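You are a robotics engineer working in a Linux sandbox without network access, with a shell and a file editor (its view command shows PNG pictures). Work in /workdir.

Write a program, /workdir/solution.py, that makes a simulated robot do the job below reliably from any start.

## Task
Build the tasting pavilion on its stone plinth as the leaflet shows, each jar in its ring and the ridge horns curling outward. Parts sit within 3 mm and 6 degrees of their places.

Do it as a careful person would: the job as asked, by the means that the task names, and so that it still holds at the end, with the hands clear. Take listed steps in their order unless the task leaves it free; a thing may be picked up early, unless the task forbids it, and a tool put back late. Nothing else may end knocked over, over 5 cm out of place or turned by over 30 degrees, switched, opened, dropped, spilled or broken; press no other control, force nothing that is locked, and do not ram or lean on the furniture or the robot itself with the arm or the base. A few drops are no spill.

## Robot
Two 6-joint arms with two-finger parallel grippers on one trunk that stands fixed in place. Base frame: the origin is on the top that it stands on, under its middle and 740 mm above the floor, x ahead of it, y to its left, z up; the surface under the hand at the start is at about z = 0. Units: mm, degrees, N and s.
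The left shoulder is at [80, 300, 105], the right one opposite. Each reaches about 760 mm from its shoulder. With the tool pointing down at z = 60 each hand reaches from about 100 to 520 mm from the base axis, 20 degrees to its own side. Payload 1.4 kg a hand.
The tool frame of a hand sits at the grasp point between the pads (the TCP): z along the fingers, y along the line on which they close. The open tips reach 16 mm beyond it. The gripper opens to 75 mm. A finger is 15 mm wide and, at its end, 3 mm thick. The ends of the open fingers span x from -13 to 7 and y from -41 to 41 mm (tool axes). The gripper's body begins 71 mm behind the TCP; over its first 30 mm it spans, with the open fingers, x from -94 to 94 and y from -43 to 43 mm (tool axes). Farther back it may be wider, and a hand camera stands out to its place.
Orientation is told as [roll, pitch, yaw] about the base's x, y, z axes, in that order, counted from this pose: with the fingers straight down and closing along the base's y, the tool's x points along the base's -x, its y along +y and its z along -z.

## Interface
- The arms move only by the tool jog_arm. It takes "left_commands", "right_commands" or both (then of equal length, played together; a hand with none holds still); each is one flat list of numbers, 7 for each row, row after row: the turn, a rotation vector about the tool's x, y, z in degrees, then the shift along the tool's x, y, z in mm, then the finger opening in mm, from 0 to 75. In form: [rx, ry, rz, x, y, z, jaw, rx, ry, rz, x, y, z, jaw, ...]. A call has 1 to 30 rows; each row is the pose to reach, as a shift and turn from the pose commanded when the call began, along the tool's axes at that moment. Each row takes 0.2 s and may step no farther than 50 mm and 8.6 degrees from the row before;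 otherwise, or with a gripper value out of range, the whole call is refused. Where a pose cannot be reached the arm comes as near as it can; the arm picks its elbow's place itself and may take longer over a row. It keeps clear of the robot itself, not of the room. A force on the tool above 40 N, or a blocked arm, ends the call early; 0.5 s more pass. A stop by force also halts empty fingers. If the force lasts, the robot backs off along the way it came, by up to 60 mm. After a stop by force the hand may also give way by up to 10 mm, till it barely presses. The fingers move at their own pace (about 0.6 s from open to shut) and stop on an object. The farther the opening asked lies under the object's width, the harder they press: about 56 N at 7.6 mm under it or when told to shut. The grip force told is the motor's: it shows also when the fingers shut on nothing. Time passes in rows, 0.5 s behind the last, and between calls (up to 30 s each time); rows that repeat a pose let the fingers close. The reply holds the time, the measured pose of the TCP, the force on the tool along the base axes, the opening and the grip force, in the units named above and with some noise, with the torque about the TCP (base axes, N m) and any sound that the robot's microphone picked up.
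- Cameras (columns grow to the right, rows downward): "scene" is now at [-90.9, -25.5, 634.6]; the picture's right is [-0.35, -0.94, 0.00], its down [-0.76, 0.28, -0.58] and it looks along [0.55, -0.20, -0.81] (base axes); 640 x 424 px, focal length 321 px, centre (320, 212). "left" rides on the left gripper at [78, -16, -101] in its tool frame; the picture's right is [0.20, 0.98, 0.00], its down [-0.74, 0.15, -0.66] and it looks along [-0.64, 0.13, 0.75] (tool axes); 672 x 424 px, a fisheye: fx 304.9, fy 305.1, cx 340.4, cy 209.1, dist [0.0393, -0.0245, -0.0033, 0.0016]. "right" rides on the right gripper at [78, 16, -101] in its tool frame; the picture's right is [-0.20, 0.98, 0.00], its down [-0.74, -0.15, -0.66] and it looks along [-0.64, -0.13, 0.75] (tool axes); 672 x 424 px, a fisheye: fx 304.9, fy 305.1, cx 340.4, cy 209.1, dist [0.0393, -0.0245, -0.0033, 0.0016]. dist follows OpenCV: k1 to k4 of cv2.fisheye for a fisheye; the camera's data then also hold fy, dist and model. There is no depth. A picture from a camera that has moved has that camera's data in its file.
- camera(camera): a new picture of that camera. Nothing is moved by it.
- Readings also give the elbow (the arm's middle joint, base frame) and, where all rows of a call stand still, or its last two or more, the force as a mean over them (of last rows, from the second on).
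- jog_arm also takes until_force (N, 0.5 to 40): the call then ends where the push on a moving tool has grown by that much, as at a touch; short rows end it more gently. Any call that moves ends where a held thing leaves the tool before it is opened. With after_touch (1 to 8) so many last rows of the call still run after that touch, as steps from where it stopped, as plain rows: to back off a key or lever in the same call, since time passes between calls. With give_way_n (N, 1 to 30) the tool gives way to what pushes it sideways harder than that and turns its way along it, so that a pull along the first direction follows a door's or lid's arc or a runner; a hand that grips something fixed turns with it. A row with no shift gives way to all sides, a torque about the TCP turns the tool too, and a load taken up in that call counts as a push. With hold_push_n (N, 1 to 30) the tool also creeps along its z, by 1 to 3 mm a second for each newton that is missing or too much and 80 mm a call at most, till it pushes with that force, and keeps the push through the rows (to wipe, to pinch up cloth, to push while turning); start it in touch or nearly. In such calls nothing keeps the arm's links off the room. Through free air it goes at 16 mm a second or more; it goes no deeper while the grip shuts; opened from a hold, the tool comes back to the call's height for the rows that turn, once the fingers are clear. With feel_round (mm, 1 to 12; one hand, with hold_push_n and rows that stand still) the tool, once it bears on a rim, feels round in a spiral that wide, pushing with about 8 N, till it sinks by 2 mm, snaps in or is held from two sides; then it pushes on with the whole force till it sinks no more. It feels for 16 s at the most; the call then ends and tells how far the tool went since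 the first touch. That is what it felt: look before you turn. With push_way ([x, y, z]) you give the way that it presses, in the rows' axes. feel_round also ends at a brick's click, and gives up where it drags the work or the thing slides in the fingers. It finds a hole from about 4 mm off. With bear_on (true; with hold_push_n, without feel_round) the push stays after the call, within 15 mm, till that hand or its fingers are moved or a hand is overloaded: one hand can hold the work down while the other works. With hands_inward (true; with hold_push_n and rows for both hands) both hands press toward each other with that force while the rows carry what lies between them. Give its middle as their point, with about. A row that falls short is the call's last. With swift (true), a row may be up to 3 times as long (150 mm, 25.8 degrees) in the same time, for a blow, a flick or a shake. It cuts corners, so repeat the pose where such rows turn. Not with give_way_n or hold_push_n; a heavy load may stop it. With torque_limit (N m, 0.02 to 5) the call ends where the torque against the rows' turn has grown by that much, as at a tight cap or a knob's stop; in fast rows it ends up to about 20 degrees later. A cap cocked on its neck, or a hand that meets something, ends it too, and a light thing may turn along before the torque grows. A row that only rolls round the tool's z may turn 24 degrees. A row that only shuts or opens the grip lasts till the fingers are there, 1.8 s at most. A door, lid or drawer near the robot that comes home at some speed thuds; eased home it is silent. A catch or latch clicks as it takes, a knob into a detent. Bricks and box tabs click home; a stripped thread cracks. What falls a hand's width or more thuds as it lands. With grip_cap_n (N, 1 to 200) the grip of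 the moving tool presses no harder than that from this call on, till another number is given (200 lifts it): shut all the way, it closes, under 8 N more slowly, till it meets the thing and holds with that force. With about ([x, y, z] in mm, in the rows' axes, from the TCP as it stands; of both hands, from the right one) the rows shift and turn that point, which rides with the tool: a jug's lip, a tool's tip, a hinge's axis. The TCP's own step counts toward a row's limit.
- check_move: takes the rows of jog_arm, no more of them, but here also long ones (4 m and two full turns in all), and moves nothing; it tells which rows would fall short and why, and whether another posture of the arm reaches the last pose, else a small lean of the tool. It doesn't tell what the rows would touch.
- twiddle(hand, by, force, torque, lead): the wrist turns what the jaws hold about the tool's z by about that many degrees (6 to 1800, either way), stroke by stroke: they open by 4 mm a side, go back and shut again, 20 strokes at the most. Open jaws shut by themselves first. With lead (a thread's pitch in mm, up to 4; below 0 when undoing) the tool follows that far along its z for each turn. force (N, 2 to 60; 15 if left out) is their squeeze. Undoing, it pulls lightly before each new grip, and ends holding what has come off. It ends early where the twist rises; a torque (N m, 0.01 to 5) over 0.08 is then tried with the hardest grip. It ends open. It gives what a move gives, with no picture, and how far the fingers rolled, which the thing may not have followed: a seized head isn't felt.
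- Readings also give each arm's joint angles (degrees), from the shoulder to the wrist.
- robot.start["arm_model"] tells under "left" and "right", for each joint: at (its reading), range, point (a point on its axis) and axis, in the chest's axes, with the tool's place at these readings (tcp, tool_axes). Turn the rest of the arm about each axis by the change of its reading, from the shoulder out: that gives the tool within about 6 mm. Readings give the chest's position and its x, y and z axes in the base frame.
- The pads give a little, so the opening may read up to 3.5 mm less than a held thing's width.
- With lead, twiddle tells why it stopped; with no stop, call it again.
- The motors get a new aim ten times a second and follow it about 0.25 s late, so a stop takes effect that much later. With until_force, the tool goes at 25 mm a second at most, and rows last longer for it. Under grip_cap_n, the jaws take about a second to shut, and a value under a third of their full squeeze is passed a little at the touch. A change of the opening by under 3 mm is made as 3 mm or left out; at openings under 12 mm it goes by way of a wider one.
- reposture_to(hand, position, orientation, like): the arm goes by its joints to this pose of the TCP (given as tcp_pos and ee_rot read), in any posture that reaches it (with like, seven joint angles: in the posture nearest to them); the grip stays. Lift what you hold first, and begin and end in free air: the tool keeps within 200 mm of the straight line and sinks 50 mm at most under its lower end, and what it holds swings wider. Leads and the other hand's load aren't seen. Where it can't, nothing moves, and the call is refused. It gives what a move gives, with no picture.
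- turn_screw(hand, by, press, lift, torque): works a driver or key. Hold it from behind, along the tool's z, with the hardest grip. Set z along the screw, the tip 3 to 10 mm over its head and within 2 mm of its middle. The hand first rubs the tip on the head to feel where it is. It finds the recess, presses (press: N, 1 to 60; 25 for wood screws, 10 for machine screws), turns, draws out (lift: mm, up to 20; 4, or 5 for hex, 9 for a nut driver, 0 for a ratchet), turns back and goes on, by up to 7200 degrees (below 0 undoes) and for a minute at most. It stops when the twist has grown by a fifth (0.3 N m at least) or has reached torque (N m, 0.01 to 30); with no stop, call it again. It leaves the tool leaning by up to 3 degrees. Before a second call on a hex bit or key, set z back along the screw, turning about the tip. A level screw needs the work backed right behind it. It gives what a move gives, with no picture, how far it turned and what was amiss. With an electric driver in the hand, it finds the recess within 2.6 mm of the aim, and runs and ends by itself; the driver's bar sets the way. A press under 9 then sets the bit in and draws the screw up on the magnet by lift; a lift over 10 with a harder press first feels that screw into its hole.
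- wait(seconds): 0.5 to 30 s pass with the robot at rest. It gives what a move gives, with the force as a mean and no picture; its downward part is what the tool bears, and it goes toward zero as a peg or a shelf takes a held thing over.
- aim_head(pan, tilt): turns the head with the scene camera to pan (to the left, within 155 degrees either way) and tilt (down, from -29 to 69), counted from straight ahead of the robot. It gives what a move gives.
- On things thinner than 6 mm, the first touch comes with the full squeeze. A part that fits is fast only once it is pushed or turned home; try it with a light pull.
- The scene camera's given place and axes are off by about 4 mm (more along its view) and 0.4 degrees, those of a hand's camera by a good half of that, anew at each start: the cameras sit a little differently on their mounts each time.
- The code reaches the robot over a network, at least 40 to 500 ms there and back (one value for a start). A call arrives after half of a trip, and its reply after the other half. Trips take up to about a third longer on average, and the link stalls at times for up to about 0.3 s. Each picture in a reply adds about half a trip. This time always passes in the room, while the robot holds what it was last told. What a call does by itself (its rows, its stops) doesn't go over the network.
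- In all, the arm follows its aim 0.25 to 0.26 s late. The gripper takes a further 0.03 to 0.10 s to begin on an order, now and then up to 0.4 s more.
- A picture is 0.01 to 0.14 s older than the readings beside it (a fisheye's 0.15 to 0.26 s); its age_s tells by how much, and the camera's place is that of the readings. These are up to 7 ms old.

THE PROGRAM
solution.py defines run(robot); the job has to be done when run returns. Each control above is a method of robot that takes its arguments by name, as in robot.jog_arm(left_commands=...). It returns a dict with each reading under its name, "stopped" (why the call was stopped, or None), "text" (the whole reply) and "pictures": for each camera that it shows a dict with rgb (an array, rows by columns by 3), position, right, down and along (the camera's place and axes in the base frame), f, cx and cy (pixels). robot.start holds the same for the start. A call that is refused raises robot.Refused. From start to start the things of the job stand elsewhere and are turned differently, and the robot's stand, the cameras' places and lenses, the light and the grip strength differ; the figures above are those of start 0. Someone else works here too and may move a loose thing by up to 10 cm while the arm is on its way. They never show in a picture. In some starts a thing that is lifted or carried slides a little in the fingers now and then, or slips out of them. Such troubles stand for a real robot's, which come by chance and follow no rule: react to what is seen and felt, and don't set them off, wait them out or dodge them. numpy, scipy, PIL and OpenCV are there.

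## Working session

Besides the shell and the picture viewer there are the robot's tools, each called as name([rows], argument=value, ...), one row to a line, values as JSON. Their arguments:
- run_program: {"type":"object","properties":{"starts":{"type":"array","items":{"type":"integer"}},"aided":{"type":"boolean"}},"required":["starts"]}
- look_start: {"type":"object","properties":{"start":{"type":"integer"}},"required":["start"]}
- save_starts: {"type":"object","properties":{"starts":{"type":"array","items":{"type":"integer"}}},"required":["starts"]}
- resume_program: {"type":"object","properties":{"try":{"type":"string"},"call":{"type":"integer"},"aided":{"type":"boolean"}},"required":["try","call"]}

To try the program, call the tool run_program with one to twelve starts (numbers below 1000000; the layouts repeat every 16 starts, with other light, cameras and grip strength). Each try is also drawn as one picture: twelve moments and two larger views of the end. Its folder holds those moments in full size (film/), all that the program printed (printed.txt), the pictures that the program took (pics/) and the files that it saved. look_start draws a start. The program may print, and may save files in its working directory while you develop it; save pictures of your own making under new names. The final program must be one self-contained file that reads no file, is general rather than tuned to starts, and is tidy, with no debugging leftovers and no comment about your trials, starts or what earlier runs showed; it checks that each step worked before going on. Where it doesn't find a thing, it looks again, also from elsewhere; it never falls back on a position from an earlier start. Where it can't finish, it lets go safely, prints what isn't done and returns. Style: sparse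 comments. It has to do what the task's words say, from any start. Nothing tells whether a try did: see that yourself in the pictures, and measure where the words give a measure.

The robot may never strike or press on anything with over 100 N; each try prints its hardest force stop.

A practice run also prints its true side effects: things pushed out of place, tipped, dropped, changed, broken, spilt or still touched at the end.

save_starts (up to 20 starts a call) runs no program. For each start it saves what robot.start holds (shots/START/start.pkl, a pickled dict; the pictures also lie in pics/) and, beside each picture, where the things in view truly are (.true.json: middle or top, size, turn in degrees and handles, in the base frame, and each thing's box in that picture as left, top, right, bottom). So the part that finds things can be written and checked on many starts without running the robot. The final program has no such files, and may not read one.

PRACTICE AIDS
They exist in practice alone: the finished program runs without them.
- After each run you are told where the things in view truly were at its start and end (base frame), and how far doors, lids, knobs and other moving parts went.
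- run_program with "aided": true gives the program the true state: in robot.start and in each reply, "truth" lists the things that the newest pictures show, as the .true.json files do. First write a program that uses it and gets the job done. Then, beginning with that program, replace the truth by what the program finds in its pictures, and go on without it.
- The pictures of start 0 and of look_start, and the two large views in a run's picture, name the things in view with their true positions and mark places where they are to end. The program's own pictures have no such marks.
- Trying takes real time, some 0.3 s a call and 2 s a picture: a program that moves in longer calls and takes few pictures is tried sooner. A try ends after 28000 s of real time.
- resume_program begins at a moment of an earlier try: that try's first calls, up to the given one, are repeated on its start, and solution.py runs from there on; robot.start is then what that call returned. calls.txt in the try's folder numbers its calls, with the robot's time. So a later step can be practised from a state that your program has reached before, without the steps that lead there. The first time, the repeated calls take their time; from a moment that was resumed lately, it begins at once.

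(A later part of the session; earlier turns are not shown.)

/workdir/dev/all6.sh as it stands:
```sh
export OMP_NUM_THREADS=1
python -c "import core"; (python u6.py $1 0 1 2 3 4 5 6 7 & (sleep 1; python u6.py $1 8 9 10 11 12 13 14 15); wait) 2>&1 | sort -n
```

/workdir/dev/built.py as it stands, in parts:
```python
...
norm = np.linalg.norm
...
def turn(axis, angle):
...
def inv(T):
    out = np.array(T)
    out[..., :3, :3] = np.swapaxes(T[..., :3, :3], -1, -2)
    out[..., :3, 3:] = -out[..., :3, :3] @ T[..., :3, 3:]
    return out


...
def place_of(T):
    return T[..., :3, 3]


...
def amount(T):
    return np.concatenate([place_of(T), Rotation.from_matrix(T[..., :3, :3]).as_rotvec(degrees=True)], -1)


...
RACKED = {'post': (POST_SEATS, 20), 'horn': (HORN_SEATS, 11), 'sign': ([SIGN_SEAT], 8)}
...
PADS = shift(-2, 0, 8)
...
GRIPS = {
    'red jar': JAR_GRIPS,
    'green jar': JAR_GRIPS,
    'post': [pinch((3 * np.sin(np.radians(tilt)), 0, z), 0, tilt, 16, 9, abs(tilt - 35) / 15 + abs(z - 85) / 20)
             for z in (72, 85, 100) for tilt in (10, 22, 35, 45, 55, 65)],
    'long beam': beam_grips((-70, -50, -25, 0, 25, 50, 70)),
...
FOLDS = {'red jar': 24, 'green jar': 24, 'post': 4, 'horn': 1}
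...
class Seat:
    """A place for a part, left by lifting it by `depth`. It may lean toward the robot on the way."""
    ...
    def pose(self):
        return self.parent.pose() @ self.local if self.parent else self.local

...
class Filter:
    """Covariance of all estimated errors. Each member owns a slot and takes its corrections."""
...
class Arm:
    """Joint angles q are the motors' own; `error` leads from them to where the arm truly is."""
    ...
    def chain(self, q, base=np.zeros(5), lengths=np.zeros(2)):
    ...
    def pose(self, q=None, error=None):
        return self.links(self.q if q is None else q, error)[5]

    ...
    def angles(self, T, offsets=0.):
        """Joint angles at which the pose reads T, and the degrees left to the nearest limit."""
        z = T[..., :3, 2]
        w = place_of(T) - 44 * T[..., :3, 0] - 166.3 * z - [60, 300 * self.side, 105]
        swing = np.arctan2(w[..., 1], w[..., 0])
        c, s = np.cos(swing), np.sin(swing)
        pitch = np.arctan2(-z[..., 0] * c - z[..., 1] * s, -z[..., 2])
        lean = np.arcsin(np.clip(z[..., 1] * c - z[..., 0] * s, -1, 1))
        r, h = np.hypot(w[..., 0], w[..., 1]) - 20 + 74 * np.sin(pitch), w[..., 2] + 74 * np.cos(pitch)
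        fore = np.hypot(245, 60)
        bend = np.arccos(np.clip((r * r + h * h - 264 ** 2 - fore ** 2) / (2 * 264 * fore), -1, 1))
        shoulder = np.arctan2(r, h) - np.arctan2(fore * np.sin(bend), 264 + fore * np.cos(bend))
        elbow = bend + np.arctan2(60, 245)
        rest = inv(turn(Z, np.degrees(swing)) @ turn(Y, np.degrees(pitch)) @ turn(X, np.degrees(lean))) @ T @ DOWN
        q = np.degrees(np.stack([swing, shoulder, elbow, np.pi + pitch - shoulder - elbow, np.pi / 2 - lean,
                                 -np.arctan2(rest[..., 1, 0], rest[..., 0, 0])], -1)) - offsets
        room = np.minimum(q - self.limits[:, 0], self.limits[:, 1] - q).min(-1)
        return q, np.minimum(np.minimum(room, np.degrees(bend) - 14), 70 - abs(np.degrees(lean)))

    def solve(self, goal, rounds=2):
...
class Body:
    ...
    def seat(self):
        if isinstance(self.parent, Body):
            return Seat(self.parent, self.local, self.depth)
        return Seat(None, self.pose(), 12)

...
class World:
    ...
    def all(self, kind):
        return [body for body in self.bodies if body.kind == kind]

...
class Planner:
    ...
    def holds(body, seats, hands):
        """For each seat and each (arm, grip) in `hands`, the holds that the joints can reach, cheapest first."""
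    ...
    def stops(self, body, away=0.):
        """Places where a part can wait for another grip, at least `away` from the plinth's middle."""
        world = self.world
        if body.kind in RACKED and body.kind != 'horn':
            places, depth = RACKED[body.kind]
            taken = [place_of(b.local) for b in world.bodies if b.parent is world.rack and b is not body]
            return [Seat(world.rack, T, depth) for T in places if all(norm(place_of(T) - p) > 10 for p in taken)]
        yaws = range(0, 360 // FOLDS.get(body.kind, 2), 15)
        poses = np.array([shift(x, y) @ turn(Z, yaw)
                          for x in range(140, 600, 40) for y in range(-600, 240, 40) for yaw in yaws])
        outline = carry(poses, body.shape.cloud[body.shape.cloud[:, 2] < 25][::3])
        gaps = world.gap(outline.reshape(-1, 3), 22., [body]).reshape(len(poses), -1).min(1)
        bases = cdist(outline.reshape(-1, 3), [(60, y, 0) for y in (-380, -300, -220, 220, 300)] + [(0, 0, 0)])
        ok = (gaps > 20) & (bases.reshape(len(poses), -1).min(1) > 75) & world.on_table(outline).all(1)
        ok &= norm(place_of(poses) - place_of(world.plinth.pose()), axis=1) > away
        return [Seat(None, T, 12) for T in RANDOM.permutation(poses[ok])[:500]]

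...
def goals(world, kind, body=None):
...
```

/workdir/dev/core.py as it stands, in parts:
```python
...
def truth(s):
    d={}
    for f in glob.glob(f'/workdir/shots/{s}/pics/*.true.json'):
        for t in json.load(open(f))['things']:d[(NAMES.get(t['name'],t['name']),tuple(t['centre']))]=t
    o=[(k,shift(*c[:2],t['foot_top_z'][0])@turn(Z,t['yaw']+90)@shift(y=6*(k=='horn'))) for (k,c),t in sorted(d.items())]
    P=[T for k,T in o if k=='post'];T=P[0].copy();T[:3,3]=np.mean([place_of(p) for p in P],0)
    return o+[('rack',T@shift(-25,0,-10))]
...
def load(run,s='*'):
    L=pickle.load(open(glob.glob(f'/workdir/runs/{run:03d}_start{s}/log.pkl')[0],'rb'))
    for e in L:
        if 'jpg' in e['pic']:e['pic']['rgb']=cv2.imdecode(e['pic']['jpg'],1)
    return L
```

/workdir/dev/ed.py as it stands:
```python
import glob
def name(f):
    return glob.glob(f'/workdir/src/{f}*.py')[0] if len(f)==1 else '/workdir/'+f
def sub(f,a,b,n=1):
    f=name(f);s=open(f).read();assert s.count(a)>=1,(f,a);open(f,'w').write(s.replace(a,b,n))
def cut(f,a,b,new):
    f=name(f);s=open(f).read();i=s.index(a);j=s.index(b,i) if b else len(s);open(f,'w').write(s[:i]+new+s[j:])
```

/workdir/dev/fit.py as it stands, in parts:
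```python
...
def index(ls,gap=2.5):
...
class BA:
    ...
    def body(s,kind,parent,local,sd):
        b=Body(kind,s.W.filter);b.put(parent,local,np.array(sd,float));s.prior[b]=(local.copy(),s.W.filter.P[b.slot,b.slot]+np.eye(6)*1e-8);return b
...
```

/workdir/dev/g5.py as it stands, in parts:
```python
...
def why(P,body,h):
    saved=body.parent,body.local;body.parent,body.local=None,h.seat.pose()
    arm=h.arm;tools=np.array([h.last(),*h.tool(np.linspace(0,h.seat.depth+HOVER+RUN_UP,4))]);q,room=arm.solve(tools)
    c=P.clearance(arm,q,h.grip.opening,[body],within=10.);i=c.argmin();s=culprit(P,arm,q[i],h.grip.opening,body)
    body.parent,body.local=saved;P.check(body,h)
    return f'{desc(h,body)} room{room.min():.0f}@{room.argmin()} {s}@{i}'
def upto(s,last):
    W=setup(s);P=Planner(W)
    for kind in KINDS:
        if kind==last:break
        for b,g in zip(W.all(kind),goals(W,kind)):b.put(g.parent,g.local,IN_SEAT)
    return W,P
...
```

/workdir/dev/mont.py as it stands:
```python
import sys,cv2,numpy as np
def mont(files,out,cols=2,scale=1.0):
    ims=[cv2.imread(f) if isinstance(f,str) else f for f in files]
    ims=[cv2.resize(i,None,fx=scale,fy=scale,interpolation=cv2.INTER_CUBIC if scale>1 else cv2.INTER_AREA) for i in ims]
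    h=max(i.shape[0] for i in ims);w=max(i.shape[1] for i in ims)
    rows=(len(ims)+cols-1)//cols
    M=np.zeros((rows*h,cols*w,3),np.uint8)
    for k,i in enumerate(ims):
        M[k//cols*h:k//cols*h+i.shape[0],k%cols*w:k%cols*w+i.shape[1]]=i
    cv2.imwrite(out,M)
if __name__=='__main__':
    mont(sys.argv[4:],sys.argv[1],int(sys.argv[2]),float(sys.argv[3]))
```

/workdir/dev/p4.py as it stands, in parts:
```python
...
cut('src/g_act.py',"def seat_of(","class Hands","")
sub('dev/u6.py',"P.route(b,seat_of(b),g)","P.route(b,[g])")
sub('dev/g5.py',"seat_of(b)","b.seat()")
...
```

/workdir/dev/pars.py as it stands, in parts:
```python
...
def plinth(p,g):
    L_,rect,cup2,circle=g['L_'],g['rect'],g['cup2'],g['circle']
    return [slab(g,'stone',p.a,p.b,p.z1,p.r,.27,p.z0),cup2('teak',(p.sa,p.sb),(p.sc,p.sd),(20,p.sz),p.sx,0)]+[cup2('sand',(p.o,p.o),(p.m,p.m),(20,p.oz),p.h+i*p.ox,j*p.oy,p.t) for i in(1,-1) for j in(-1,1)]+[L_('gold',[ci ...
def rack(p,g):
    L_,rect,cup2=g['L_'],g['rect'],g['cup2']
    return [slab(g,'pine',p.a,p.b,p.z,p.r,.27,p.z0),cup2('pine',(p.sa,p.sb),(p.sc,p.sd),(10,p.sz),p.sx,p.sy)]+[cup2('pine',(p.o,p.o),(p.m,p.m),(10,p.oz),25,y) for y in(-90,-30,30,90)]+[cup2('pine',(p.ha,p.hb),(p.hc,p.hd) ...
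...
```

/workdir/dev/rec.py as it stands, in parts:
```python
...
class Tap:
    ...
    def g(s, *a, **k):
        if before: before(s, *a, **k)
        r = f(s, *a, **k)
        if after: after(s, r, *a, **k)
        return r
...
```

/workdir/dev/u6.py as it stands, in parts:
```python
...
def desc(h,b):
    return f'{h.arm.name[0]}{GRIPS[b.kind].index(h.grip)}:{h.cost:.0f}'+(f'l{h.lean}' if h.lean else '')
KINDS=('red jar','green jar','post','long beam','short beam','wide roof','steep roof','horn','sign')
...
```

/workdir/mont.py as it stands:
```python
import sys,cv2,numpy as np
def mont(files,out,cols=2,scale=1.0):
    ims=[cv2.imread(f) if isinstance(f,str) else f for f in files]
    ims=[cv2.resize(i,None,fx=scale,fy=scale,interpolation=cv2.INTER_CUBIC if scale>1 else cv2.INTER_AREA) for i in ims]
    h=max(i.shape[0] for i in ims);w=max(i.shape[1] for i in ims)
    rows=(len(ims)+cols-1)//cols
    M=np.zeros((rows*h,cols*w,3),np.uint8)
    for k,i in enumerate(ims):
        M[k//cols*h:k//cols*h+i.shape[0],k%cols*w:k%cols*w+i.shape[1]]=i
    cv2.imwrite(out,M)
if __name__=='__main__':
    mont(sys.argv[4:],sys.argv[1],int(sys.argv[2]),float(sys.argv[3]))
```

View /workdir/v/a.png

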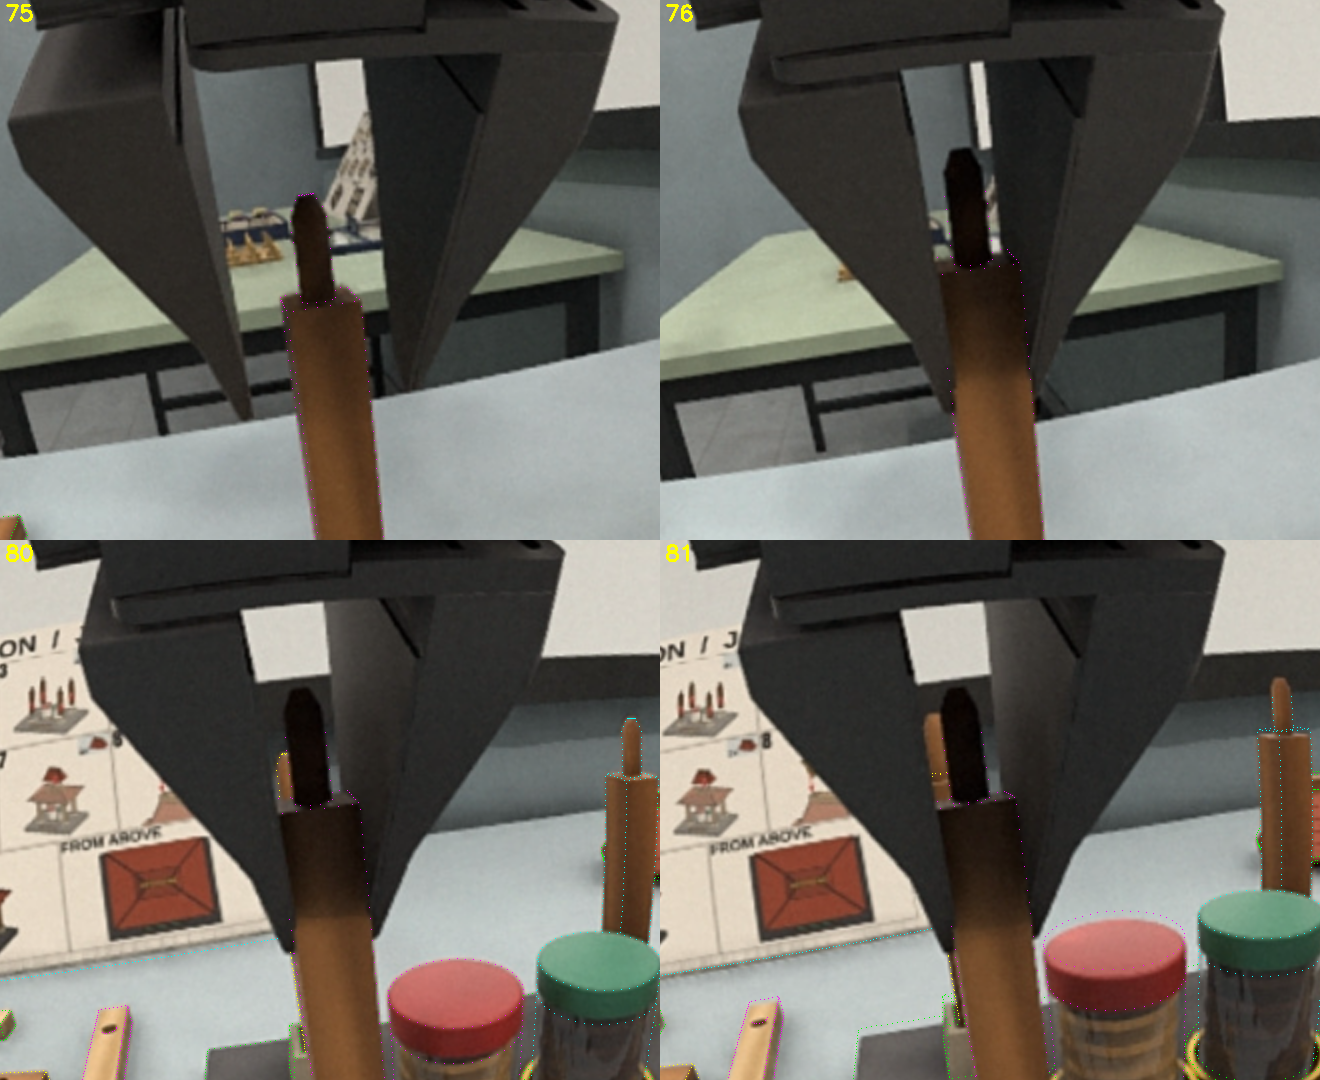

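```bash
cd /workdir/dev && cat > t3.py <<'E'
from core import *
import sys
L=load(int(sys.argv[1]),sys.argv[2])
last=None
for i,e in enumerate(L):
    s=e.get('post')
    if not s or not int(sys.argv[3])<=i<=int(sys.argv[4]):continue
    for k,T,p,l in s['bodies']:
        if p in('right','left'):
            c=FOLDS.get(k,2);best=min((amount(inv(PADS)@l@turn(Z,f*360/c)@g.pose@PADS) for g in GRIPS[k] for f in range(c)),key=lambda a:norm(a*[.3,1,.3,1,1,1]))
            print(i,e['cam'],k,best,'mount',s['err'][0][19:25],'loc',s['err'][0][25:])
E
python t3.py 12 0 15 165 | cut -c1-175
```

```text
21 right red jar [ 1.22  0.09 -0.33  0.15  0.51 -0.17] mount [ 0.95  0.97  3.89 -0.12  0.11 -0.01] loc [-0.17  0.21 -0.09  0.01  0.03 -0.08]
22 right red jar [ 1.02  0.04 -0.2   0.12  0.51 -0.24] mount [ 0.98  1.02  3.85 -0.1   0.1  -0.02] loc [ 0.07 -0.81 -0.14  0.19  0.06  0.14]
23 right red jar [ 1.07  0.07 -0.2   0.19  0.53 -0.24] mount [ 0.98  1.03  3.85 -0.09  0.1  -0.02] loc [ 0.02 -0.47  0.07  0.17  0.07  0.1 ]
24 scene red jar [ 1.08  0.06 -0.22  0.17  0.54 -0.23] mount [ 0.98  1.03  3.85 -0.09  0.1  -0.02] loc [ 0.   -0.47  0.04  0.15  0.07  0.09]
25 right red jar [ 1.17  0.11 -0.29  0.24  0.53 -0.21] mount [ 0.98  1.03  3.86 -0.09  0.1  -0.02] loc [-0.1  -0.54  0.05  0.17  0.03  0.09]
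26 right red jar [ 1.17  0.11 -0.29  0.25  0.48 -0.25] mount [ 1.    1.03  3.87 -0.09  0.09 -0.02] loc [-0.21  0.1   0.02  0.09  0.03 -0.09]
32 right green jar [-0.88  0.02  6.59  0.05  0.51  0.08] mount [ 0.96  1.04  3.87 -0.09  0.1  -0.02] loc [ 0.06 -0.43 -0.32  0.12  0.03  0.05]
33 right green jar [-0.62 -0.05  6.19 -0.15  0.32  0.16] mount [ 0.97  1.02  3.91 -0.09  0.1  -0.01] loc [-0.11  0.19 -0.12  0.01  0.05 -0.05]
34 right green jar [-0.62 -0.05  6.19 -0.15  0.31  0.16] mount [ 0.96  1.02  3.91 -0.09  0.11 -0.01] loc [ 0.01 -0.19  0.1   0.06  0.04  0.02]
35 scene green jar [-0.6  -0.04  6.17 -0.14  0.32  0.16] mount [ 0.96  1.02  3.92 -0.09  0.11 -0.01] loc [ 0.04 -0.17  0.1   0.06  0.03  0.02]
36 right green jar [-0.45 -0.06  6.06 -0.29  0.14  0.07] mount [ 0.97  1.01  3.93 -0.09  0.11 -0.01] loc [-0.1  -0.2  -0.03  0.06  0.01  0.04]
37 right green jar [-1.95 -0.12  7.07  0.15  1.3  -0.07] mount [ 0.97  1.02  3.93 -0.09  0.1  -0.01] loc [-0.35 -0.09 -0.22  0.04 -0.03 -0.  ]
43 right post [-0.33  0.04 -0.19  0.25 -0.89 -0.15] mount [ 0.97  1.1   3.91 -0.04  0.1  -0.02] loc [ 0.21 -0.15 -0.38  0.05  0.1   0.05]
44 right post [-0.21  0.02 -0.31  0.4  -0.91  0.13] mount [ 0.98  1.1   3.93 -0.04  0.1  -0.02] loc [ 0.11 -0.2  -0.17  0.12  0.05  0.09]
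45 right post [-0.08  0.04 -0.47  0.62 -1.01  0.45] mount [ 0.97  1.09  3.94 -0.04  0.1  -0.02] loc [-0.1   0.27 -0.14  0.03  0.07 -0.01]
46 scene post [ 0.1   0.06 -0.63  0.6  -1.09  0.39] mount [ 0.97  1.08  3.97 -0.04  0.1  -0.02] loc [-0.02  0.18 -0.17  0.03  0.07 -0.01]
47 right post [ 0.05  0.06 -0.62  0.73 -1.1   0.64] mount [ 0.96  1.09  3.96 -0.04  0.11 -0.02] loc [-0.09 -0.44 -0.08  0.1   0.05  0.06]
48 right post [ 0.12  0.08 -0.68  0.77 -1.12  0.71] mount [ 0.95  1.09  3.97 -0.04  0.11 -0.02] loc [-0.16 -0.45 -0.1   0.1   0.04  0.05]
54 right post [-0.09  0.07 -0.74 -0.34  1.64  0.25] mount [ 0.95  1.07  4.03 -0.03  0.1  -0.03] loc [ 0.16 -0.05  0.13  0.02  0.06  0.01]
55 right post [-0.06  0.1  -1.06 -0.4   1.03  0.03] mount [ 0.95  1.06  4.05 -0.03  0.11 -0.02] loc [ 0.03  0.21  0.01 -0.07  0.04 -0.08]
56 right post [-0.15  0.1  -1.12 -0.33  0.45  0.01] mount [ 0.95  1.08  4.04 -0.02  0.11 -0.02] loc [ 0.15  0.5  -0.41 -0.15  0.09 -0.14]
57 scene post [-0.24  0.09 -1.04 -0.33  0.47  0.06] mount [ 0.95  1.08  4.04 -0.02  0.11 -0.02] loc [ 0.12  0.57 -0.37 -0.14  0.09 -0.13]
58 right post [-0.19  0.1  -1.12 -0.32  0.32  0.04] mount [ 0.95  1.07  4.05 -0.02  0.1  -0.02] loc [ 0.26  0.68 -0.28 -0.12  0.08 -0.18]
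59 right post [-0.2   0.1  -1.16 -0.27  0.31  0.06] mount [ 0.95  1.08  4.05 -0.02  0.11 -0.02] loc [ 0.09  0.52 -0.39 -0.11  0.07 -0.14]
65 right post [ 2.69  0.15  5.85 -0.28 -0.49  0.44] mount [ 0.95  1.09  4.06 -0.01  0.1  -0.03] loc [ 0.27 -0.2  -0.05  0.06  0.05  0.03]
66 right post [ 2.57  0.16  5.9  -0.44 -0.38  0.1 ] mount [ 0.97  1.1   4.05 -0.    0.09 -0.03] loc [-0.1  -0.56  0.05  0.06  0.12  0.14]
67 right post [ 2.62  0.15  5.81 -0.34 -0.44  0.18] mount [ 0.97  1.09  4.06 -0.    0.09 -0.03] loc [-0.03 -0.5   0.01  0.07  0.07  0.12]
68 scene post [ 2.65  0.16  5.78 -0.35 -0.41  0.16] mount [ 0.97  1.09  4.06 -0.    0.09 -0.03] loc [ 0.02 -0.48 -0.    0.06  0.07  0.11]
69 right post [ 2.68  0.16  5.74 -0.31 -0.43  0.18] mount [ 0.97  1.09  4.06 -0.    0.09 -0.03] loc [-0.05 -0.42 -0.05  0.03  0.08  0.09]
70 right post [ 2.7   0.15  5.7  -0.2  -0.44  0.26] mount [ 0.97  1.09  4.07 -0.01  0.09 -0.03] loc [-0.03 -0.33 -0.08  0.04  0.05  0.07]
76 right post [ 6.17  0.54  4.66  1.38 -2.02  2.29] mount [ 0.94  1.09  4.08 -0.    0.1  -0.04] loc [ 0.19 -0.56  0.14  0.02  0.01 -0.01]
77 right post [ 6.57  0.63  4.24  1.42 -2.07  2.18] mount [ 0.93  1.1   4.07  0.    0.11 -0.04] loc [ 0.23  0.72 -0.11 -0.1   0.13 -0.14]
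78 right post [ 5.86  0.41  5.09  1.48 -1.62  2.24] mount [ 0.94  1.09  4.08 -0.    0.1  -0.04] loc [ 0.04  0.21 -0.19 -0.01  0.02  0.01]
79 scene post [-2.64  0.36 -7.15  1.49 -1.47  2.3 ] mount [ 0.94  1.09  4.08 -0.    0.1  -0.04] loc [ 0.02  0.28 -0.16 -0.01  0.02  0.01]
80 right post [-2.96  0.26 -6.77  1.49 -1.29  2.25] mount [ 0.94  1.09  4.09 -0.    0.1  -0.04] loc [ 0.16  0.38 -0.08 -0.01  0.07 -0.1 ]
81 right post [-4.09  0.07 -5.63  2.15  3.78  1.93] mount [ 0.93  1.09  4.09 -0.    0.11 -0.04] loc [-0.2   0.34 -1.21 -0.01 -0.2  -0.  ]
82 right post [-4.24 -0.02 -5.39  1.97  3.51  2.19] mount [ 0.92  1.09  4.1  -0.    0.11 -0.04] loc [-0.07 -0.25 -0.68  0.04 -0.1   0.1 ]
83 right post [-3.35  0.16 -6.17  1.96  2.83  2.08] mount [ 0.91  1.08  4.11 -0.    0.12 -0.04] loc [-0.06  0.27 -0.41 -0.21 -0.   -0.09]
84 scene post [-3.46  0.14 -6.05  1.94  2.87  2.11] mount [ 0.9   1.08  4.11 -0.    0.12 -0.04] loc [-0.05  0.36 -0.36 -0.2   0.03 -0.11]
85 right post [-3.22  0.15 -6.1   1.94  2.99  2.16] mount [ 0.91  1.08  4.12 -0.    0.12 -0.04] loc [-0.18  0.3  -0.27 -0.2   0.1  -0.24]
86 right post [-3.37  0.08 -5.87  1.97  3.02  2.27] mount [ 0.91  1.07  4.12 -0.01  0.12 -0.04] loc [-0.21 -0.02 -0.06 -0.13  0.08 -0.18]
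87 right post [-3.21  0.11 -6.03  1.98  2.71  2.23] mount [ 0.91  1.07  4.13 -0.01  0.12 -0.04] loc [-0.23  0.05 -0.07 -0.13  0.08 -0.16]
88 scene post [-3.21  0.11 -6.02  1.96  2.73  2.22] mount [ 0.91  1.07  4.13 -0.01  0.12 -0.04] loc [-0.18  0.11 -0.08 -0.13  0.08 -0.16]
89 right post [-3.31  0.07 -5.87  1.98  2.74  2.3 ] mount [ 0.91  1.07  4.13 -0.01  0.12 -0.04] loc [-0.3  -0.36  0.08 -0.07  0.1  -0.07]
90 left post [-5.28  0.27 -4.13  0.93  1.58 -0.58] mount [ 0.91  1.07  4.13 -0.01  0.12 -0.04] loc [-0.32 -0.37  0.09 -0.06  0.1  -0.07]
91 right post [-5.04 -0.05 -4.42  0.44  0.79  0.4 ] mount [ 0.9   1.07  4.13 -0.01  0.12 -0.04] loc [-0.31  0.05 -0.05 -0.15  0.12 -0.2 ]
92 right post [-4.98 -0.04 -4.46  0.42  0.66  0.38] mount [ 0.9   1.07  4.13 -0.01  0.12 -0.04] loc [-0.4  -0.34 -0.02 -0.07  0.08 -0.08]
93 scene post [-4.98 -0.04 -4.46  0.42  0.66  0.4 ] mount [ 0.9   1.07  4.13 -0.01  0.12 -0.04] loc [-0.37 -0.32 -0.03 -0.08  0.08 -0.08]
94 right post [-4.96 -0.04 -4.46  0.36  0.6   0.32] mount [ 0.9   1.07  4.13 -0.01  0.12 -0.04] loc [-0.44 -0.49  0.06 -0.04  0.11 -0.03]
95 left post [-4.99 -0.04 -4.44  0.3   0.72  0.28] mount [ 0.9   1.07  4.13 -0.01  0.12 -0.04] loc [-0.45 -0.48  0.03 -0.03  0.12 -0.03]
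96 right post [-4.94 -0.03 -4.46  0.33  0.71  0.34] mount [ 0.9   1.07  4.13 -0.01  0.12 -0.04] loc [-0.72 -0.6   0.1   0.03  0.16 -0.07]
102 right long beam [1.4  0.43 5.63 1.27 1.21 0.27] mount [ 0.86  1.04  4.27  0.    0.13 -0.05] loc [ 0.05  0.21  0.48 -0.2   0.03  0.02]
103 right long beam [1.38 0.5  5.37 1.63 1.39 0.26] mount [ 0.86  1.02  4.29 -0.    0.13 -0.05] loc [-0.29  0.02 -0.37  0.08 -0.02 -0.14]
104 right long beam [1.42 0.53 5.31 1.82 1.42 0.21] mount [ 0.86  1.02  4.3  -0.    0.13 -0.05] loc [-0.48  0.02 -0.32  0.13  0.   -0.1 ]
105 scene long beam [1.36 0.46 5.85 2.02 1.15 0.1 ] mount [ 0.85  1.03  4.26 -0.    0.13 -0.05] loc [-0.32 -0.29  0.02  0.1  -0.05 -0.14]
106 right long beam [1.37 0.47 5.82 2.08 1.13 0.08] mount [ 0.86  1.03  4.27 -0.    0.13 -0.05] loc [-0.24 -0.11  0.12  0.13  0.   -0.15]
107 right long beam [1.4  0.48 5.79 2.2  1.2  0.06] mount [ 0.86  1.03  4.27 -0.    0.13 -0.05] loc [-0.8  -0.17 -0.31  0.14  0.02  0.04]
113 right long beam [-0.68  0.17  1.34  1.61  0.93 -0.33] mount [ 0.84  0.99  4.34 -0.01  0.14 -0.05] loc [-0.09  0.4  -0.05  0.02 -0.07 -0.05]
114 right long beam [-0.6   0.2   1.36  1.38  0.86 -0.3 ] mount [ 0.83  1.    4.34 -0.    0.14 -0.05] loc [-0.03  0.01 -0.05 -0.09  0.04 -0.14]
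115 right long beam [-0.57  0.16  1.45  1.02  0.72 -0.25] mount [ 0.85  1.01  4.33 -0.    0.13 -0.05] loc [-0.33  0.01  0.23  0.05  0.12 -0.04]
116 scene long beam [-0.46  0.12  1.75  1.06  0.4  -0.36] mount [ 0.84  1.02  4.32  0.    0.13 -0.05] loc [-0.26 -0.22  0.48  0.01  0.07 -0.07]
117 right long beam [-0.38  0.12  1.7   0.97  0.35 -0.33] mount [ 0.84  1.02  4.32  0.    0.13 -0.05] loc [-0.51 -0.19  0.48  0.04  0.09 -0.03]
118 right long beam [-0.34  0.12  1.7   0.93  0.39 -0.29] mount [ 0.85  1.02  4.32  0.    0.13 -0.05] loc [-0.47 -0.1   0.11 -0.01  0.12  0.01]
125 right short beam [-0.86 -0.12 -0.43 -0.11  0.03  0.31] mount [ 0.85  1.03  4.31  0.01  0.13 -0.05] loc [ 0.26  0.51  0.22 -0.04  0.1  -0.2 ]
126 right short beam [-0.86 -0.13 -0.43 -0.29  0.03  0.37] mount [ 0.85  1.03  4.31  0.    0.13 -0.05] loc [-0.28 -0.18  0.42 -0.11 -0.01  0.05]
127 right short beam [-0.86 -0.12 -0.45 -0.34  0.02  0.37] mount [ 0.85  1.01  4.32 -0.    0.13 -0.05] loc [-0.31 -0.14  0.22 -0.17 -0.13 -0.03]
128 scene short beam [-0.88 -0.11 -0.38 -0.3  -0.    0.35] mount [ 0.85  1.02  4.31 -0.    0.13 -0.05] loc [-0.26 -0.04  0.27 -0.15 -0.13 -0.03]
129 right short beam [-0.88 -0.1  -0.38 -0.33 -0.01  0.36] mount [ 0.85  1.02  4.31 -0.    0.13 -0.05] loc [-0.24 -0.19  0.29 -0.13 -0.1  -0.05]
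130 right short beam [-0.88 -0.1  -0.38 -0.35 -0.01  0.35] mount [ 0.85  1.02  4.31 -0.    0.13 -0.05] loc [-0.37 -0.74  0.37 -0.06 -0.08  0.01]
136 right short beam [ 0.69 -0.01  5.02 -0.15  0.08  0.09] mount [ 0.84  1.02  4.3   0.    0.14 -0.05] loc [ 0.24 -0.25 -0.14  0.04  0.04  0.01]
137 right short beam [ 0.7  -0.04  4.97 -0.4   0.1   0.23] mount [ 0.83  1.03  4.3   0.    0.14 -0.05] loc [-0.2   0.33  0.13 -0.06 -0.01 -0.03]
138 right short beam [ 0.66 -0.05  5.03 -0.44  0.07  0.24] mount [ 0.83  1.03  4.29  0.    0.14 -0.05] loc [ 0.17  0.25 -0.04 -0.08 -0.02 -0.1 ]
139 scene short beam [ 0.66 -0.06  5.03 -0.45  0.08  0.24] mount [ 0.83  1.03  4.29  0.    0.14 -0.05] loc [ 0.13  0.22 -0.02 -0.07 -0.01 -0.09]
140 right short beam [ 0.66 -0.05  5.03 -0.49  0.07  0.26] mount [ 0.83  1.03  4.29  0.    0.14 -0.05] loc [ 0.11  0.14 -0.02 -0.08 -0.02 -0.13]
141 right short beam [ 0.65 -0.06  5.06 -0.51  0.06  0.28] mount [ 0.83  1.02  4.29  0.    0.14 -0.05] loc [-0.12 -0.54  0.07  0.03 -0.02  0.03]
147 right wide roof [ 0.51 -0.77  0.43  0.31 -0.21  0.09] mount [ 0.88  1.03  4.28  0.01  0.13 -0.04] loc [ 0.08  0.22  0.12 -0.02  0.03 -0.1 ]
148 right wide roof [ 0.52 -0.84  0.41  0.31 -0.23  0.08] mount [ 0.88  1.03  4.28  0.01  0.13 -0.04] loc [ 0.02  0.06  0.03 -0.    0.01 -0.03]
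149 right wide roof [ 0.51 -0.86  0.41  0.32 -0.25  0.07] mount [ 0.88  1.02  4.28  0.    0.13 -0.04] loc [-0.05  0.08  0.01 -0.   -0.04 -0.06]
150 scene wide roof [ 0.52 -0.84  0.4   0.33 -0.24  0.08] mount [ 0.88  1.02  4.28  0.    0.13 -0.04] loc [ 0.2   0.25  0.02  0.03 -0.04 -0.08]
151 right wide roof [ 0.52 -0.86  0.4   0.33 -0.25  0.08] mount [ 0.88  1.02  4.28  0.    0.13 -0.04] loc [ 0.15  0.29  0.03  0.02 -0.06 -0.13]
152 right wide roof [ 0.51 -0.87  0.41  0.36 -0.18  0.06] mount [ 0.89  1.02  4.28  0.    0.13 -0.04] loc [ 0.23  0.09 -0.01  0.12 -0.    0.02]
158 right steep roof [-1.04  0.02  4.65  0.29  0.29 -0.13] mount [ 0.89  1.02  4.3   0.    0.13 -0.04] loc [-0.19 -0.64  0.16  0.05 -0.05 -0.05]
159 right steep roof [-1.01  0.08  4.58  0.38  0.19 -0.1 ] mount [ 0.89  1.02  4.31  0.    0.12 -0.04] loc [ 0.16 -0.44 -0.04  0.12  0.09 -0.03]
160 right steep roof [-0.97  0.09  4.52  0.4   0.15 -0.12] mount [ 0.89  1.01  4.31  0.    0.12 -0.04] loc [ 0.09 -0.43  0.16  0.13  0.07  0.01]
161 scene steep roof [-1.    0.09  4.53  0.39  0.14 -0.12] mount [ 0.89  1.01  4.31  0.    0.12 -0.04] loc [-0.09 -0.34  0.16  0.11  0.06  0.03]
162 right steep roof [-1.01  0.08  4.57  0.4   0.2  -0.12] mount [ 0.89  1.01  4.31  0.    0.13 -0.04] loc [ 0.08 -0.15  0.19  0.03  0.09  0.06]
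163 right steep roof [-0.99  0.08  4.53  0.4   0.16 -0.13] mount [ 0.89  1.01  4.31  0.    0.12 -0.04] loc [-0.02  0.09  0.07  0.    0.07  0.02]
```

```bash
cd /workdir/dev && cat > t4.py <<'E'
from core import *
L=load(12,0)
for i in range(118,126):print(i,L[i]['n'],L[i]['cam'],L[i]['pre']['q'][0],amount(Arm('right',Filter()).chain(L[i]['pre']['q'][0])[5])[:3])
for s in range(16):
    t=truth(s);d=dict(t)
    print(s,'plinth',d['plinth'][:2,3] if 'plinth' in d else None,'rack',amount(d['rack'])[[0,1,5]],'steep',d['steep roof'][:2,3] if 'steep roof' in d else None)
E
python t4.py
```

```text
118 324 right [ -9.93 -14.05 108.33  81.83 100.49  83.43] [ 275.27 -324.8   157.42]
119 327 right [  4.73 -14.84 109.1   85.01 100.75  98.78] [ 269.33 -270.93  156.42]
120 328 scene [  4.73 -14.84 109.1   85.01 100.75  98.78] [ 269.33 -270.93  156.42]
121 330 scene [ 32.21 -39.6   71.66  55.39 112.82 108.63] [ 220.7 -229.6  572.8]
122 332 right [ 31.01   2.51  96.13  47.49 101.59  42.92] [ 397.57 -101.8   171.62]
123 334 right [ 30.72  12.32 102.86  45.54  98.69  27.97] [ 377.63 -116.76   72.21]
124 336 right [ 30.03  15.79 105.52  39.28  98.56  27.47] [ 387.66 -116.03   42.22]
125 340 right [ 29.39  17.71 103.18  40.33  98.33  26.86] [ 394.92 -116.41   40.98]
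0 plinth [ 307. -300.] rack [269.75  38.     0.  ] steep [ 562. -542.]
1 plinth [ 307. -250.] rack [195.24  40.23  23.  ] steep [ 444. -501.]
2 plinth [ 307. -200.] rack [247.5   84.56   1.  ] steep [ 620. -349.]
3 plinth [ 257. -300.] rack [181.97  -7.23  18.  ] steep [ 463. -597.]
4 plinth [ 307. -250.] rack [237.27  18.87  -2.  ] steep [ 501. -251.]
5 plinth [ 307. -200.] rack [186.51 113.8  -20.  ] steep [ 493. -316.]
6 plinth None rack [212.07  96.37  31.  ] steep [ 595. -317.]
7 plinth [ 307. -300.] rack [283.5   51.56   1.  ] steep [ 546. -342.]
8 plinth [ 307. -200.] rack [247.93  97.49 -28.  ] steep [ 610. -340.]
9 plinth [ 257. -200.] rack [197.51 104.05 -20.  ] steep [ 469. -256.]
10 plinth [ 307. -150.] rack [261.27 175.87  -2.  ] steep [ 521. -248.]
11 plinth None rack [227.5   82.44  -1.  ] steep [ 445. -381.]
12 plinth [ 307. -200.] rack [212.89  81.87 -13.  ] steep [ 535. -305.]
13 plinth [ 307. -300.] rack [259.25  35.44  -1.  ] steep [ 572. -669.]
14 plinth [ 257. -200.] rack [233.31 125.49  -4.  ] steep [ 566. -212.]
15 plinth [ 307. -200.] rack [318.24 146.23  -8.  ] steep [ 517. -209.]
```

```bash
cd /workdir/dev && python - <<'E'
from ed import *
sub('f',"""        if body.kind in RACKED and body.kind != 'horn':
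            places, depth = RACKED[body.kind]
            taken = [place_of(b.local) for b in world.bodies if b.parent is world.rack and b is not body]
            return [Seat(world.rack, T, depth) for T in places if all(norm(place_of(T) - p) > 10 for p in taken)]
""","""        if body.kind in RACKED:
            places, depth = RACKED[body.kind]
            taken = [place_of(b.local) for b in world.bodies if b.parent is world.rack and b is not body]
            return [Seat(world.rack, T @ turn(Z, yaw), depth) for yaw in range(0, 360, 90 if body.kind == 'horn' else 360)
                    for T in places if all(norm(place_of(T) - p) > 10 for p in taken)]
""")
sub('c',"""        return q, np.minimum(np.minimum(room, np.degrees(bend) - 14), 70 - abs(np.degrees(lean)))
""","""        singular = [np.degrees(bend) - 14, 70 - abs(np.degrees(lean)), (np.hypot(w[..., 0], w[..., 1]) - 45) / 3]
        return q, np.min([room, *singular], 0)
""")
sub('dev/u6.py',"""    return f'{h.arm.name[0]}{GRIPS[b.kind].index(h.grip)}:{h.cost:.0f}'+""","""    return f'{h.arm.name[0]}{GRIPS[b.kind].index(h.grip)}:{h.cost:.0f}'+(f'/{amount(h.seat.local)[5]:.0f}' if b.kind=='horn' else '')+""")
E
bash all6.sh horn
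```

```text
0 0 horn: r12:7/0 r12:5/0; horn: r1:0/0 r1:1/-90 r16:4/-90 r16:6/180
1 1 horn: FAIL; horn: l5:-0/0 l5:1/90 l1:1/90 l1:1/180 l16:6/180 l16:7/180l6
2 0 horn: FAIL; horn: l5:0/0 l5:1/90 l15:5/90 l15:4/180
3 0 horn: FAIL; horn: FAIL
4 0 horn: r11:7/0 r11:5/0; horn: r1:0/0 r1:1/-90 r17:5/-90 r17:8/180l3
5 0 horn: r1:0/0 r1:1/90 r8:4/90 r8:7/0l3; horn: r1:0/0 r1:1/90 l15:5/90 l15:4/180
6 0 horn: FAIL; horn: l5:-0/0 l5:1/90 l15:4/90 l15:4/180
7 0 horn: r11:5/0 r11:5/0; horn: r1:0/0 r1:1/-90 r17:5/-90 r17:5/180
8 0 horn: FAIL; horn: l4:1/0 l4:3/180 l15:4/180 l15:4/180
9 0 horn: FAIL; horn: r1:0/0 r1:1/90 l15:5/90 l15:4/180
10 0 horn: r12:5/0 r12:4/0; horn: l5:0/0 l5:0/90 l15:5/90 l15:4/180
11 0 horn: FAIL; horn: l5:0/0 l5:1/90 l15:5/90 l15:7/180l6
12 0 horn: FAIL; horn: l5:0/0 l5:1/90 l15:5/90 l15:4/180
13 0 horn: r11:6/0 r11:5/0; horn: r1:0/0 r1:1/-90 r16:4/-90 r16:6/180
14 0 horn: FAIL; horn: l5:0/0 l5:1/90 l15:5/90 l15:4/180
15 0 horn: r10:4/0 r10:4/0; horn: l5:1/0 l5:0/90 r5:1/90 r5:1/180 l15:4/180 l15:4/180
```

```bash
cd /workdir/dev && cat > g7.py <<'E'
from g5 import *
for s in map(int,sys.argv[1:]):
    W,P=upto(s,'horn');H=W.all('horn');G=goals(W,'horn');print('layout',s,place_of(W.plinth.pose()),amount(W.rack.pose())[[0,1,5]])
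    hands=[(a,g) for a in W.arms for g in GRIPS['horn']]
    b=H[0];H[1].local=None
    for name,seat in [(f'goal{k}',g) for k,g in enumerate(G)]+[(f'rack{place_of(t.local)[1]:.0f}/{amount(t.local)[5]:.0f}',t) for t in P.stops(b)]:
        ok=[];bad=[]
        for hs in P.holds(b,[seat],hands).values():
            for h in hs:
                if h.lean:continue
                w=why(P,b,h)
                if GRIPS['horn'].index(h.grip)>7 or 'goal' in name:(ok if h.cost<99 else bad).append(w)
        print(' ',name,'OK',' '.join(w.split(':')[0] for w in ok),'| BAD',' '.join(w.split(':')[0]+w.split(' ')[2].split('@')[0] for w in bad)[:260])
E
python g7.py 1 2 3 9
```

```text
layout 1 [ 307. -250.    0.] [195.24  40.23  23.  ]Traceback (most recent call last):
  File "/workdir/dev/g7.py", line 6, in <module>
    for name,seat in [(f'goal{k}',g) for k,g in enumerate(G)]+[(f'rack{place_of(t.local)[1]:.0f}/{amount(t.local)[5]:.0f}',t) for t in P.stops(b)]:
                                                                                                                                       ~~~~~~~^^^
  File "/workdir/dev/built.py", line 1297, in stops
    taken = [place_of(b.local) for b in world.bodies if b.parent is world.rack and b is not body]
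             ~~~~~~~~^^^^^^^^^
  File "/workdir/dev/built.py", line 70, in place_of
    return T[..., :3, 3]
           ~^^^^^^^^^^^^
TypeError: 'NoneType' object is not subscriptable
```

```bash
cd /workdir/dev && sed -i 's/H\[1\].local=None/H[1].local=H[1].parent=None/' g7.py && python g7.py 1 2 3 9
```

```text
layout 1 [ 307. -250.    0.] [195.24  40.23  23.  ]
  goal0 OK r9 r10 r11 r12 r13 | BAD 
  goal1 OK r17 r18 r19 l18 l19 | BAD 
  rack-100/0 OK  | BAD r8-37.6(hand-wideroof) r9-24.4(hand-wideroof) r10-15.6(hand-wideroof) r11-13.9(hand-wideroof)
  rack-45/0 OK r11 | BAD r8-17.6(neck-wideroof) r91.7(hand-wideroof) r10-0.8(hand-wideroof) r12-3.3(hand-mast) r13-16.8(hand-mast)
  rack-100/90 OK l14 l15 | BAD r10-19.6(hand-post) r11-15.8(hand-post) r12-27.8(neck-wideroof) r13-30.5(neck-wideroof) l16-5.2(hand-sign) l17-15.0(hand-sign) l18-22.3(hand-sign) l19-12.1(hand-sign)
  rack-45/90 OK r9 r10 l14 l15 | BAD r11-0.9(hand-plinth) r12-8.1(hand-plinth) r13-9.8(hand-plinth) l16-1.5(hand-sign) l17-11.9(hand-sign) l18-22.1(hand-sign) l19-12.1(hand-sign)
  rack-100/180 OK r15 r16 r17 r18 l8 l9 l10 l14 l15 l16 | BAD r14-1.6(hand-mast)
  rack-45/180 OK l8 l9 l10 | BAD r14-38.6(hand-mast) r15-43.2(hand-mast) r16-36.7(hand-mast) r17-28.5(hand-mast) r18-19.0(hand-mast) l14-16.2(hand-mast) l15-19.3(hand-mast) l16-15.7(hand-mast)
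  rack-100/-90 OK r14 r15 l8 l9 l10 | BAD r16-1.6(hand-plinth) r17-12.7(hand-plinth) r18-14.0(hand-plinth) r19-28.4(hand-plinth) l11-0.8(hand-rack) l12-12.6(hand-rack) l13-21.4(hand-rack)
  rack-45/-90 OK r14 r15 r16 l8 l9 | BAD r17-2.2(hand-plinth) r18-14.0(hand-plinth) r19-28.4(hand-plinth) l102.0(neck-mast) l11-0.8(hand-rack) l12-12.6(hand-rack) l13-21.4(hand-rack)
layout 2 [ 307. -200.    0.] [247.5   84.56   1.  ]
  goal0 OK r8 r9 r10 r11 r12 r13 | BAD 
  goal1 OK r18 r19 l15 l16 l17 l18 l19 | BAD 
  rack-100/0 OK  | BAD r8-26.2(hand-wideroof) r9-17.6(hand-wideroof) r10-11.5(hand-wideroof) r11-8.9(hand-mast) r12-13.4(hand-mast) r13-14.7(hand-mast)
  rack-45/0 OK  | BAD r8-10.4(hand-wideroof) r9-2.7(hand-wideroof) r10-7.6(hand-mast) r11-7.8(hand-mast) r12-4.8(hand-mast) r132.3(hand-mast) l12-13.6(hand-mast) l13-11.2(hand-mast)
  rack-100/90 OK l14 l15 | BAD r8-19.1(hand-post) r9-23.2(neck-wideroof) r10-36.1(neck-wideroof) r11-38.8(neck-wideroof) r12-44.0(neck-wideroof) r13-44.1(neck-wideroof) l16-5.2(hand-sign) l17-15.0(hand-sign) l18-22.3(hand-sign) l19-12.1(hand-sign)
  rack-45/90 OK l14 l15 | BAD r8-7.0(hand-longbeam) r9-2.6(hand-post) r100.1(hand-post) r11-6.5(neck-wideroof) r12-22.5(neck-wideroof) r13-31.4(fore-wideroof) l16-1.5(hand-sign) l17-11.9(hand-sign) l18-22.1(hand-sign) l19-12.1(hand-sign)
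  rack-100/180 OK l14 | BAD r19-13.4(hand-mast) l15-1.3(hand-mast) l16-9.8(hand-mast) l17-12.2(hand-mast) l18-11.2(hand-mast) l19-5.2(hand-mast)
  rack-45/180 OK l14 l15 l16 | BAD l17-2.4(hand-mast) l18-8.6(hand-mast) l19-12.7(hand-mast)
  rack-100/-90 OK r14 r15 r16 l8 l9 l10 | BAD r17-2.2(hand-plinth) r18-14.0(hand-plinth) r19-28.4(hand-plinth) l11-0.8(hand-rack) l12-12.6(hand-rack) l13-21.4(hand-rack)
  rack-45/-90 OK r14 r15 r16 l8 l9 l10 | BAD r17-2.2(hand-plinth) r18-14.0(hand-plinth) r19-28.4(hand-plinth) l11-0.8(hand-rack) l12-12.6(hand-rack)
layout 3 [ 257. -300.    0.] [181.97  -7.23  18.  ]
  goal0 OK r12 r13 | BAD 
  goal1 OK r18 r19 | BAD 
  rack-100/0 OK  | BAD r8-39.9(hand-wideroof) r9-34.7(hand-wideroof) r10-22.7(hand-wideroof)
  rack-45/0 OK  | BAD r8-25.0(neck-wideroof) r9-11.9(hand-wideroof) r10-2.6(hand-wideroof) r11-1.3(hand-wideroof)
  rack-100/90 OK l14 l15 | BAD r8-1.8(hand-shortbeam) r9-6.6(hand-redjar) r10-10.9(hand-redjar) r11-20.3(neck-wideroof) r12-36.0(neck-wideroof) r13-38.4(neck-longbeam) l16-5.2(hand-sign) l17-15.0(hand-sign) l18-22.3(hand-sign) l19-12.1(hand-sign)
  rack-45/90 OK r8 r9 r10 l14 l15 | BAD r11-2.9(hand-plinth) r12-9.2(hand-plinth) r13-15.2(hand-plinth) l16-1.5(hand-sign) l17-11.9(hand-sign) l18-22.1(hand-sign) l19-12.1(hand-sign)
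  rack-100/180 OK r14 r15 r16 l8 l9 l10 l11 l14 l15 l16 l17 | BAD r17-7.7(wrist-mast) r18-27.3(wrist-mast) r19-53.2(wrist-mast)
  rack-45/180 OK l8 l9 l10 | BAD r14-38.5(hand-mast) r15-29.3(hand-mast) r16-17.7(hand-mast) r17-9.8(hand-mast) r18-25.8(neck-mast) r19-47.5(wrist-mast) l14-8.2(hand-mast) l15-6.6(hand-mast) l16-1.8(hand-mast)
  rack-100/-90 OK r14 r15 l8 l9 l10 | BAD r16-5.7(hand-plinth) l11-0.8(hand-rack) l12-12.6(hand-rack) l13-21.4(hand-rack)
  rack-45/-90 OK r14 r15 r16 | BAD r17-3.2(hand-plinth) l8-1.9(hand-mast) l9-1.4(neck-mast) l10-11.9(neck-mast) l11-13.7(neck-mast) l12-12.6(neck-mast) l13-21.4(hand-rack)
layout 9 [ 257. -200.    0.] [197.51 104.05 -20.  ]
  goal0 OK r9 r10 r11 r12 r13 | BAD 
  goal1 OK l14 l15 l16 l17 l18 l19 | BAD 
  rack-100/0 OK r14 | BAD r8-41.6(hand-mast) r15-12.2(neck-wideroof) r16-33.9(neck-wideroof) r17-36.7(neck-wideroof) l10-55.0(hand-mast) l11-44.7(hand-mast) l12-52.7(hand-mast) l13-57.9(neck-mast)
  rack-45/0 OK r9 | BAD r8-1.1(hand-mast) r140.4(neck-wideroof) r15-8.1(neck-wideroof) r16-9.9(neck-wideroof) r17-9.9(neck-wideroof) l8-29.3(hand-mast) l9-14.8(hand-mast) l10-11.2(neck-mast) l11-26.0(neck-mast) l12-45.0(wrist-mast) l13-70.2(wrist-mast)
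  rack-100/90 OK l15 | BAD r80.8(hand-wideroof) r9-26.9(neck-wideroof) r10-36.1(neck-wideroof) r11-37.9(neck-wideroof) r12-36.0(neck-wideroof) r13-30.6(wrist-wideroof) l14-6.2(wrist-wideroof) l16-5.2(hand-sign) l17-15.0(hand-sign) l18-22.3(hand-sign)
  rack-45/90 OK r8 r9 r10 l14 l15 | BAD r11-10.3(fore-wideroof) r12-20.6(fore-wideroof) r13-30.5(neck-wideroof) l16-1.5(hand-sign) l17-11.9(hand-sign) l18-22.1(hand-sign) l19-12.1(hand-sign)
  rack-100/180 OK l14 l15 | BAD l16-2.4(hand-mast) l17-11.3(hand-mast) l18-20.2(hand-mast) l19-32.7(hand-mast)
  rack-45/180 OK l14 l15 l16 | BAD 
  rack-100/-90 OK  | BAD r14-21.0(hand-mast) r15-40.1(neck-mast) r16-41.8(wrist-mast) r17-46.5(wrist-mast) r18-41.3(wrist-mast) r19-37.6(hand-mast) l8-29.3(hand-mast) l9-14.8(hand-mast) l10-3.1(hand-mast) l11-0.8(hand-mast)
  rack-45/-90 OK l8 l9 l10 | BAD r14-24.2(hand-mast) r15-9.0(hand-mast) r16-18.6(neck-mast) r17-27.7(neck-mast) r18-29.3(neck-mast) r19-27.0(neck-mast)
```

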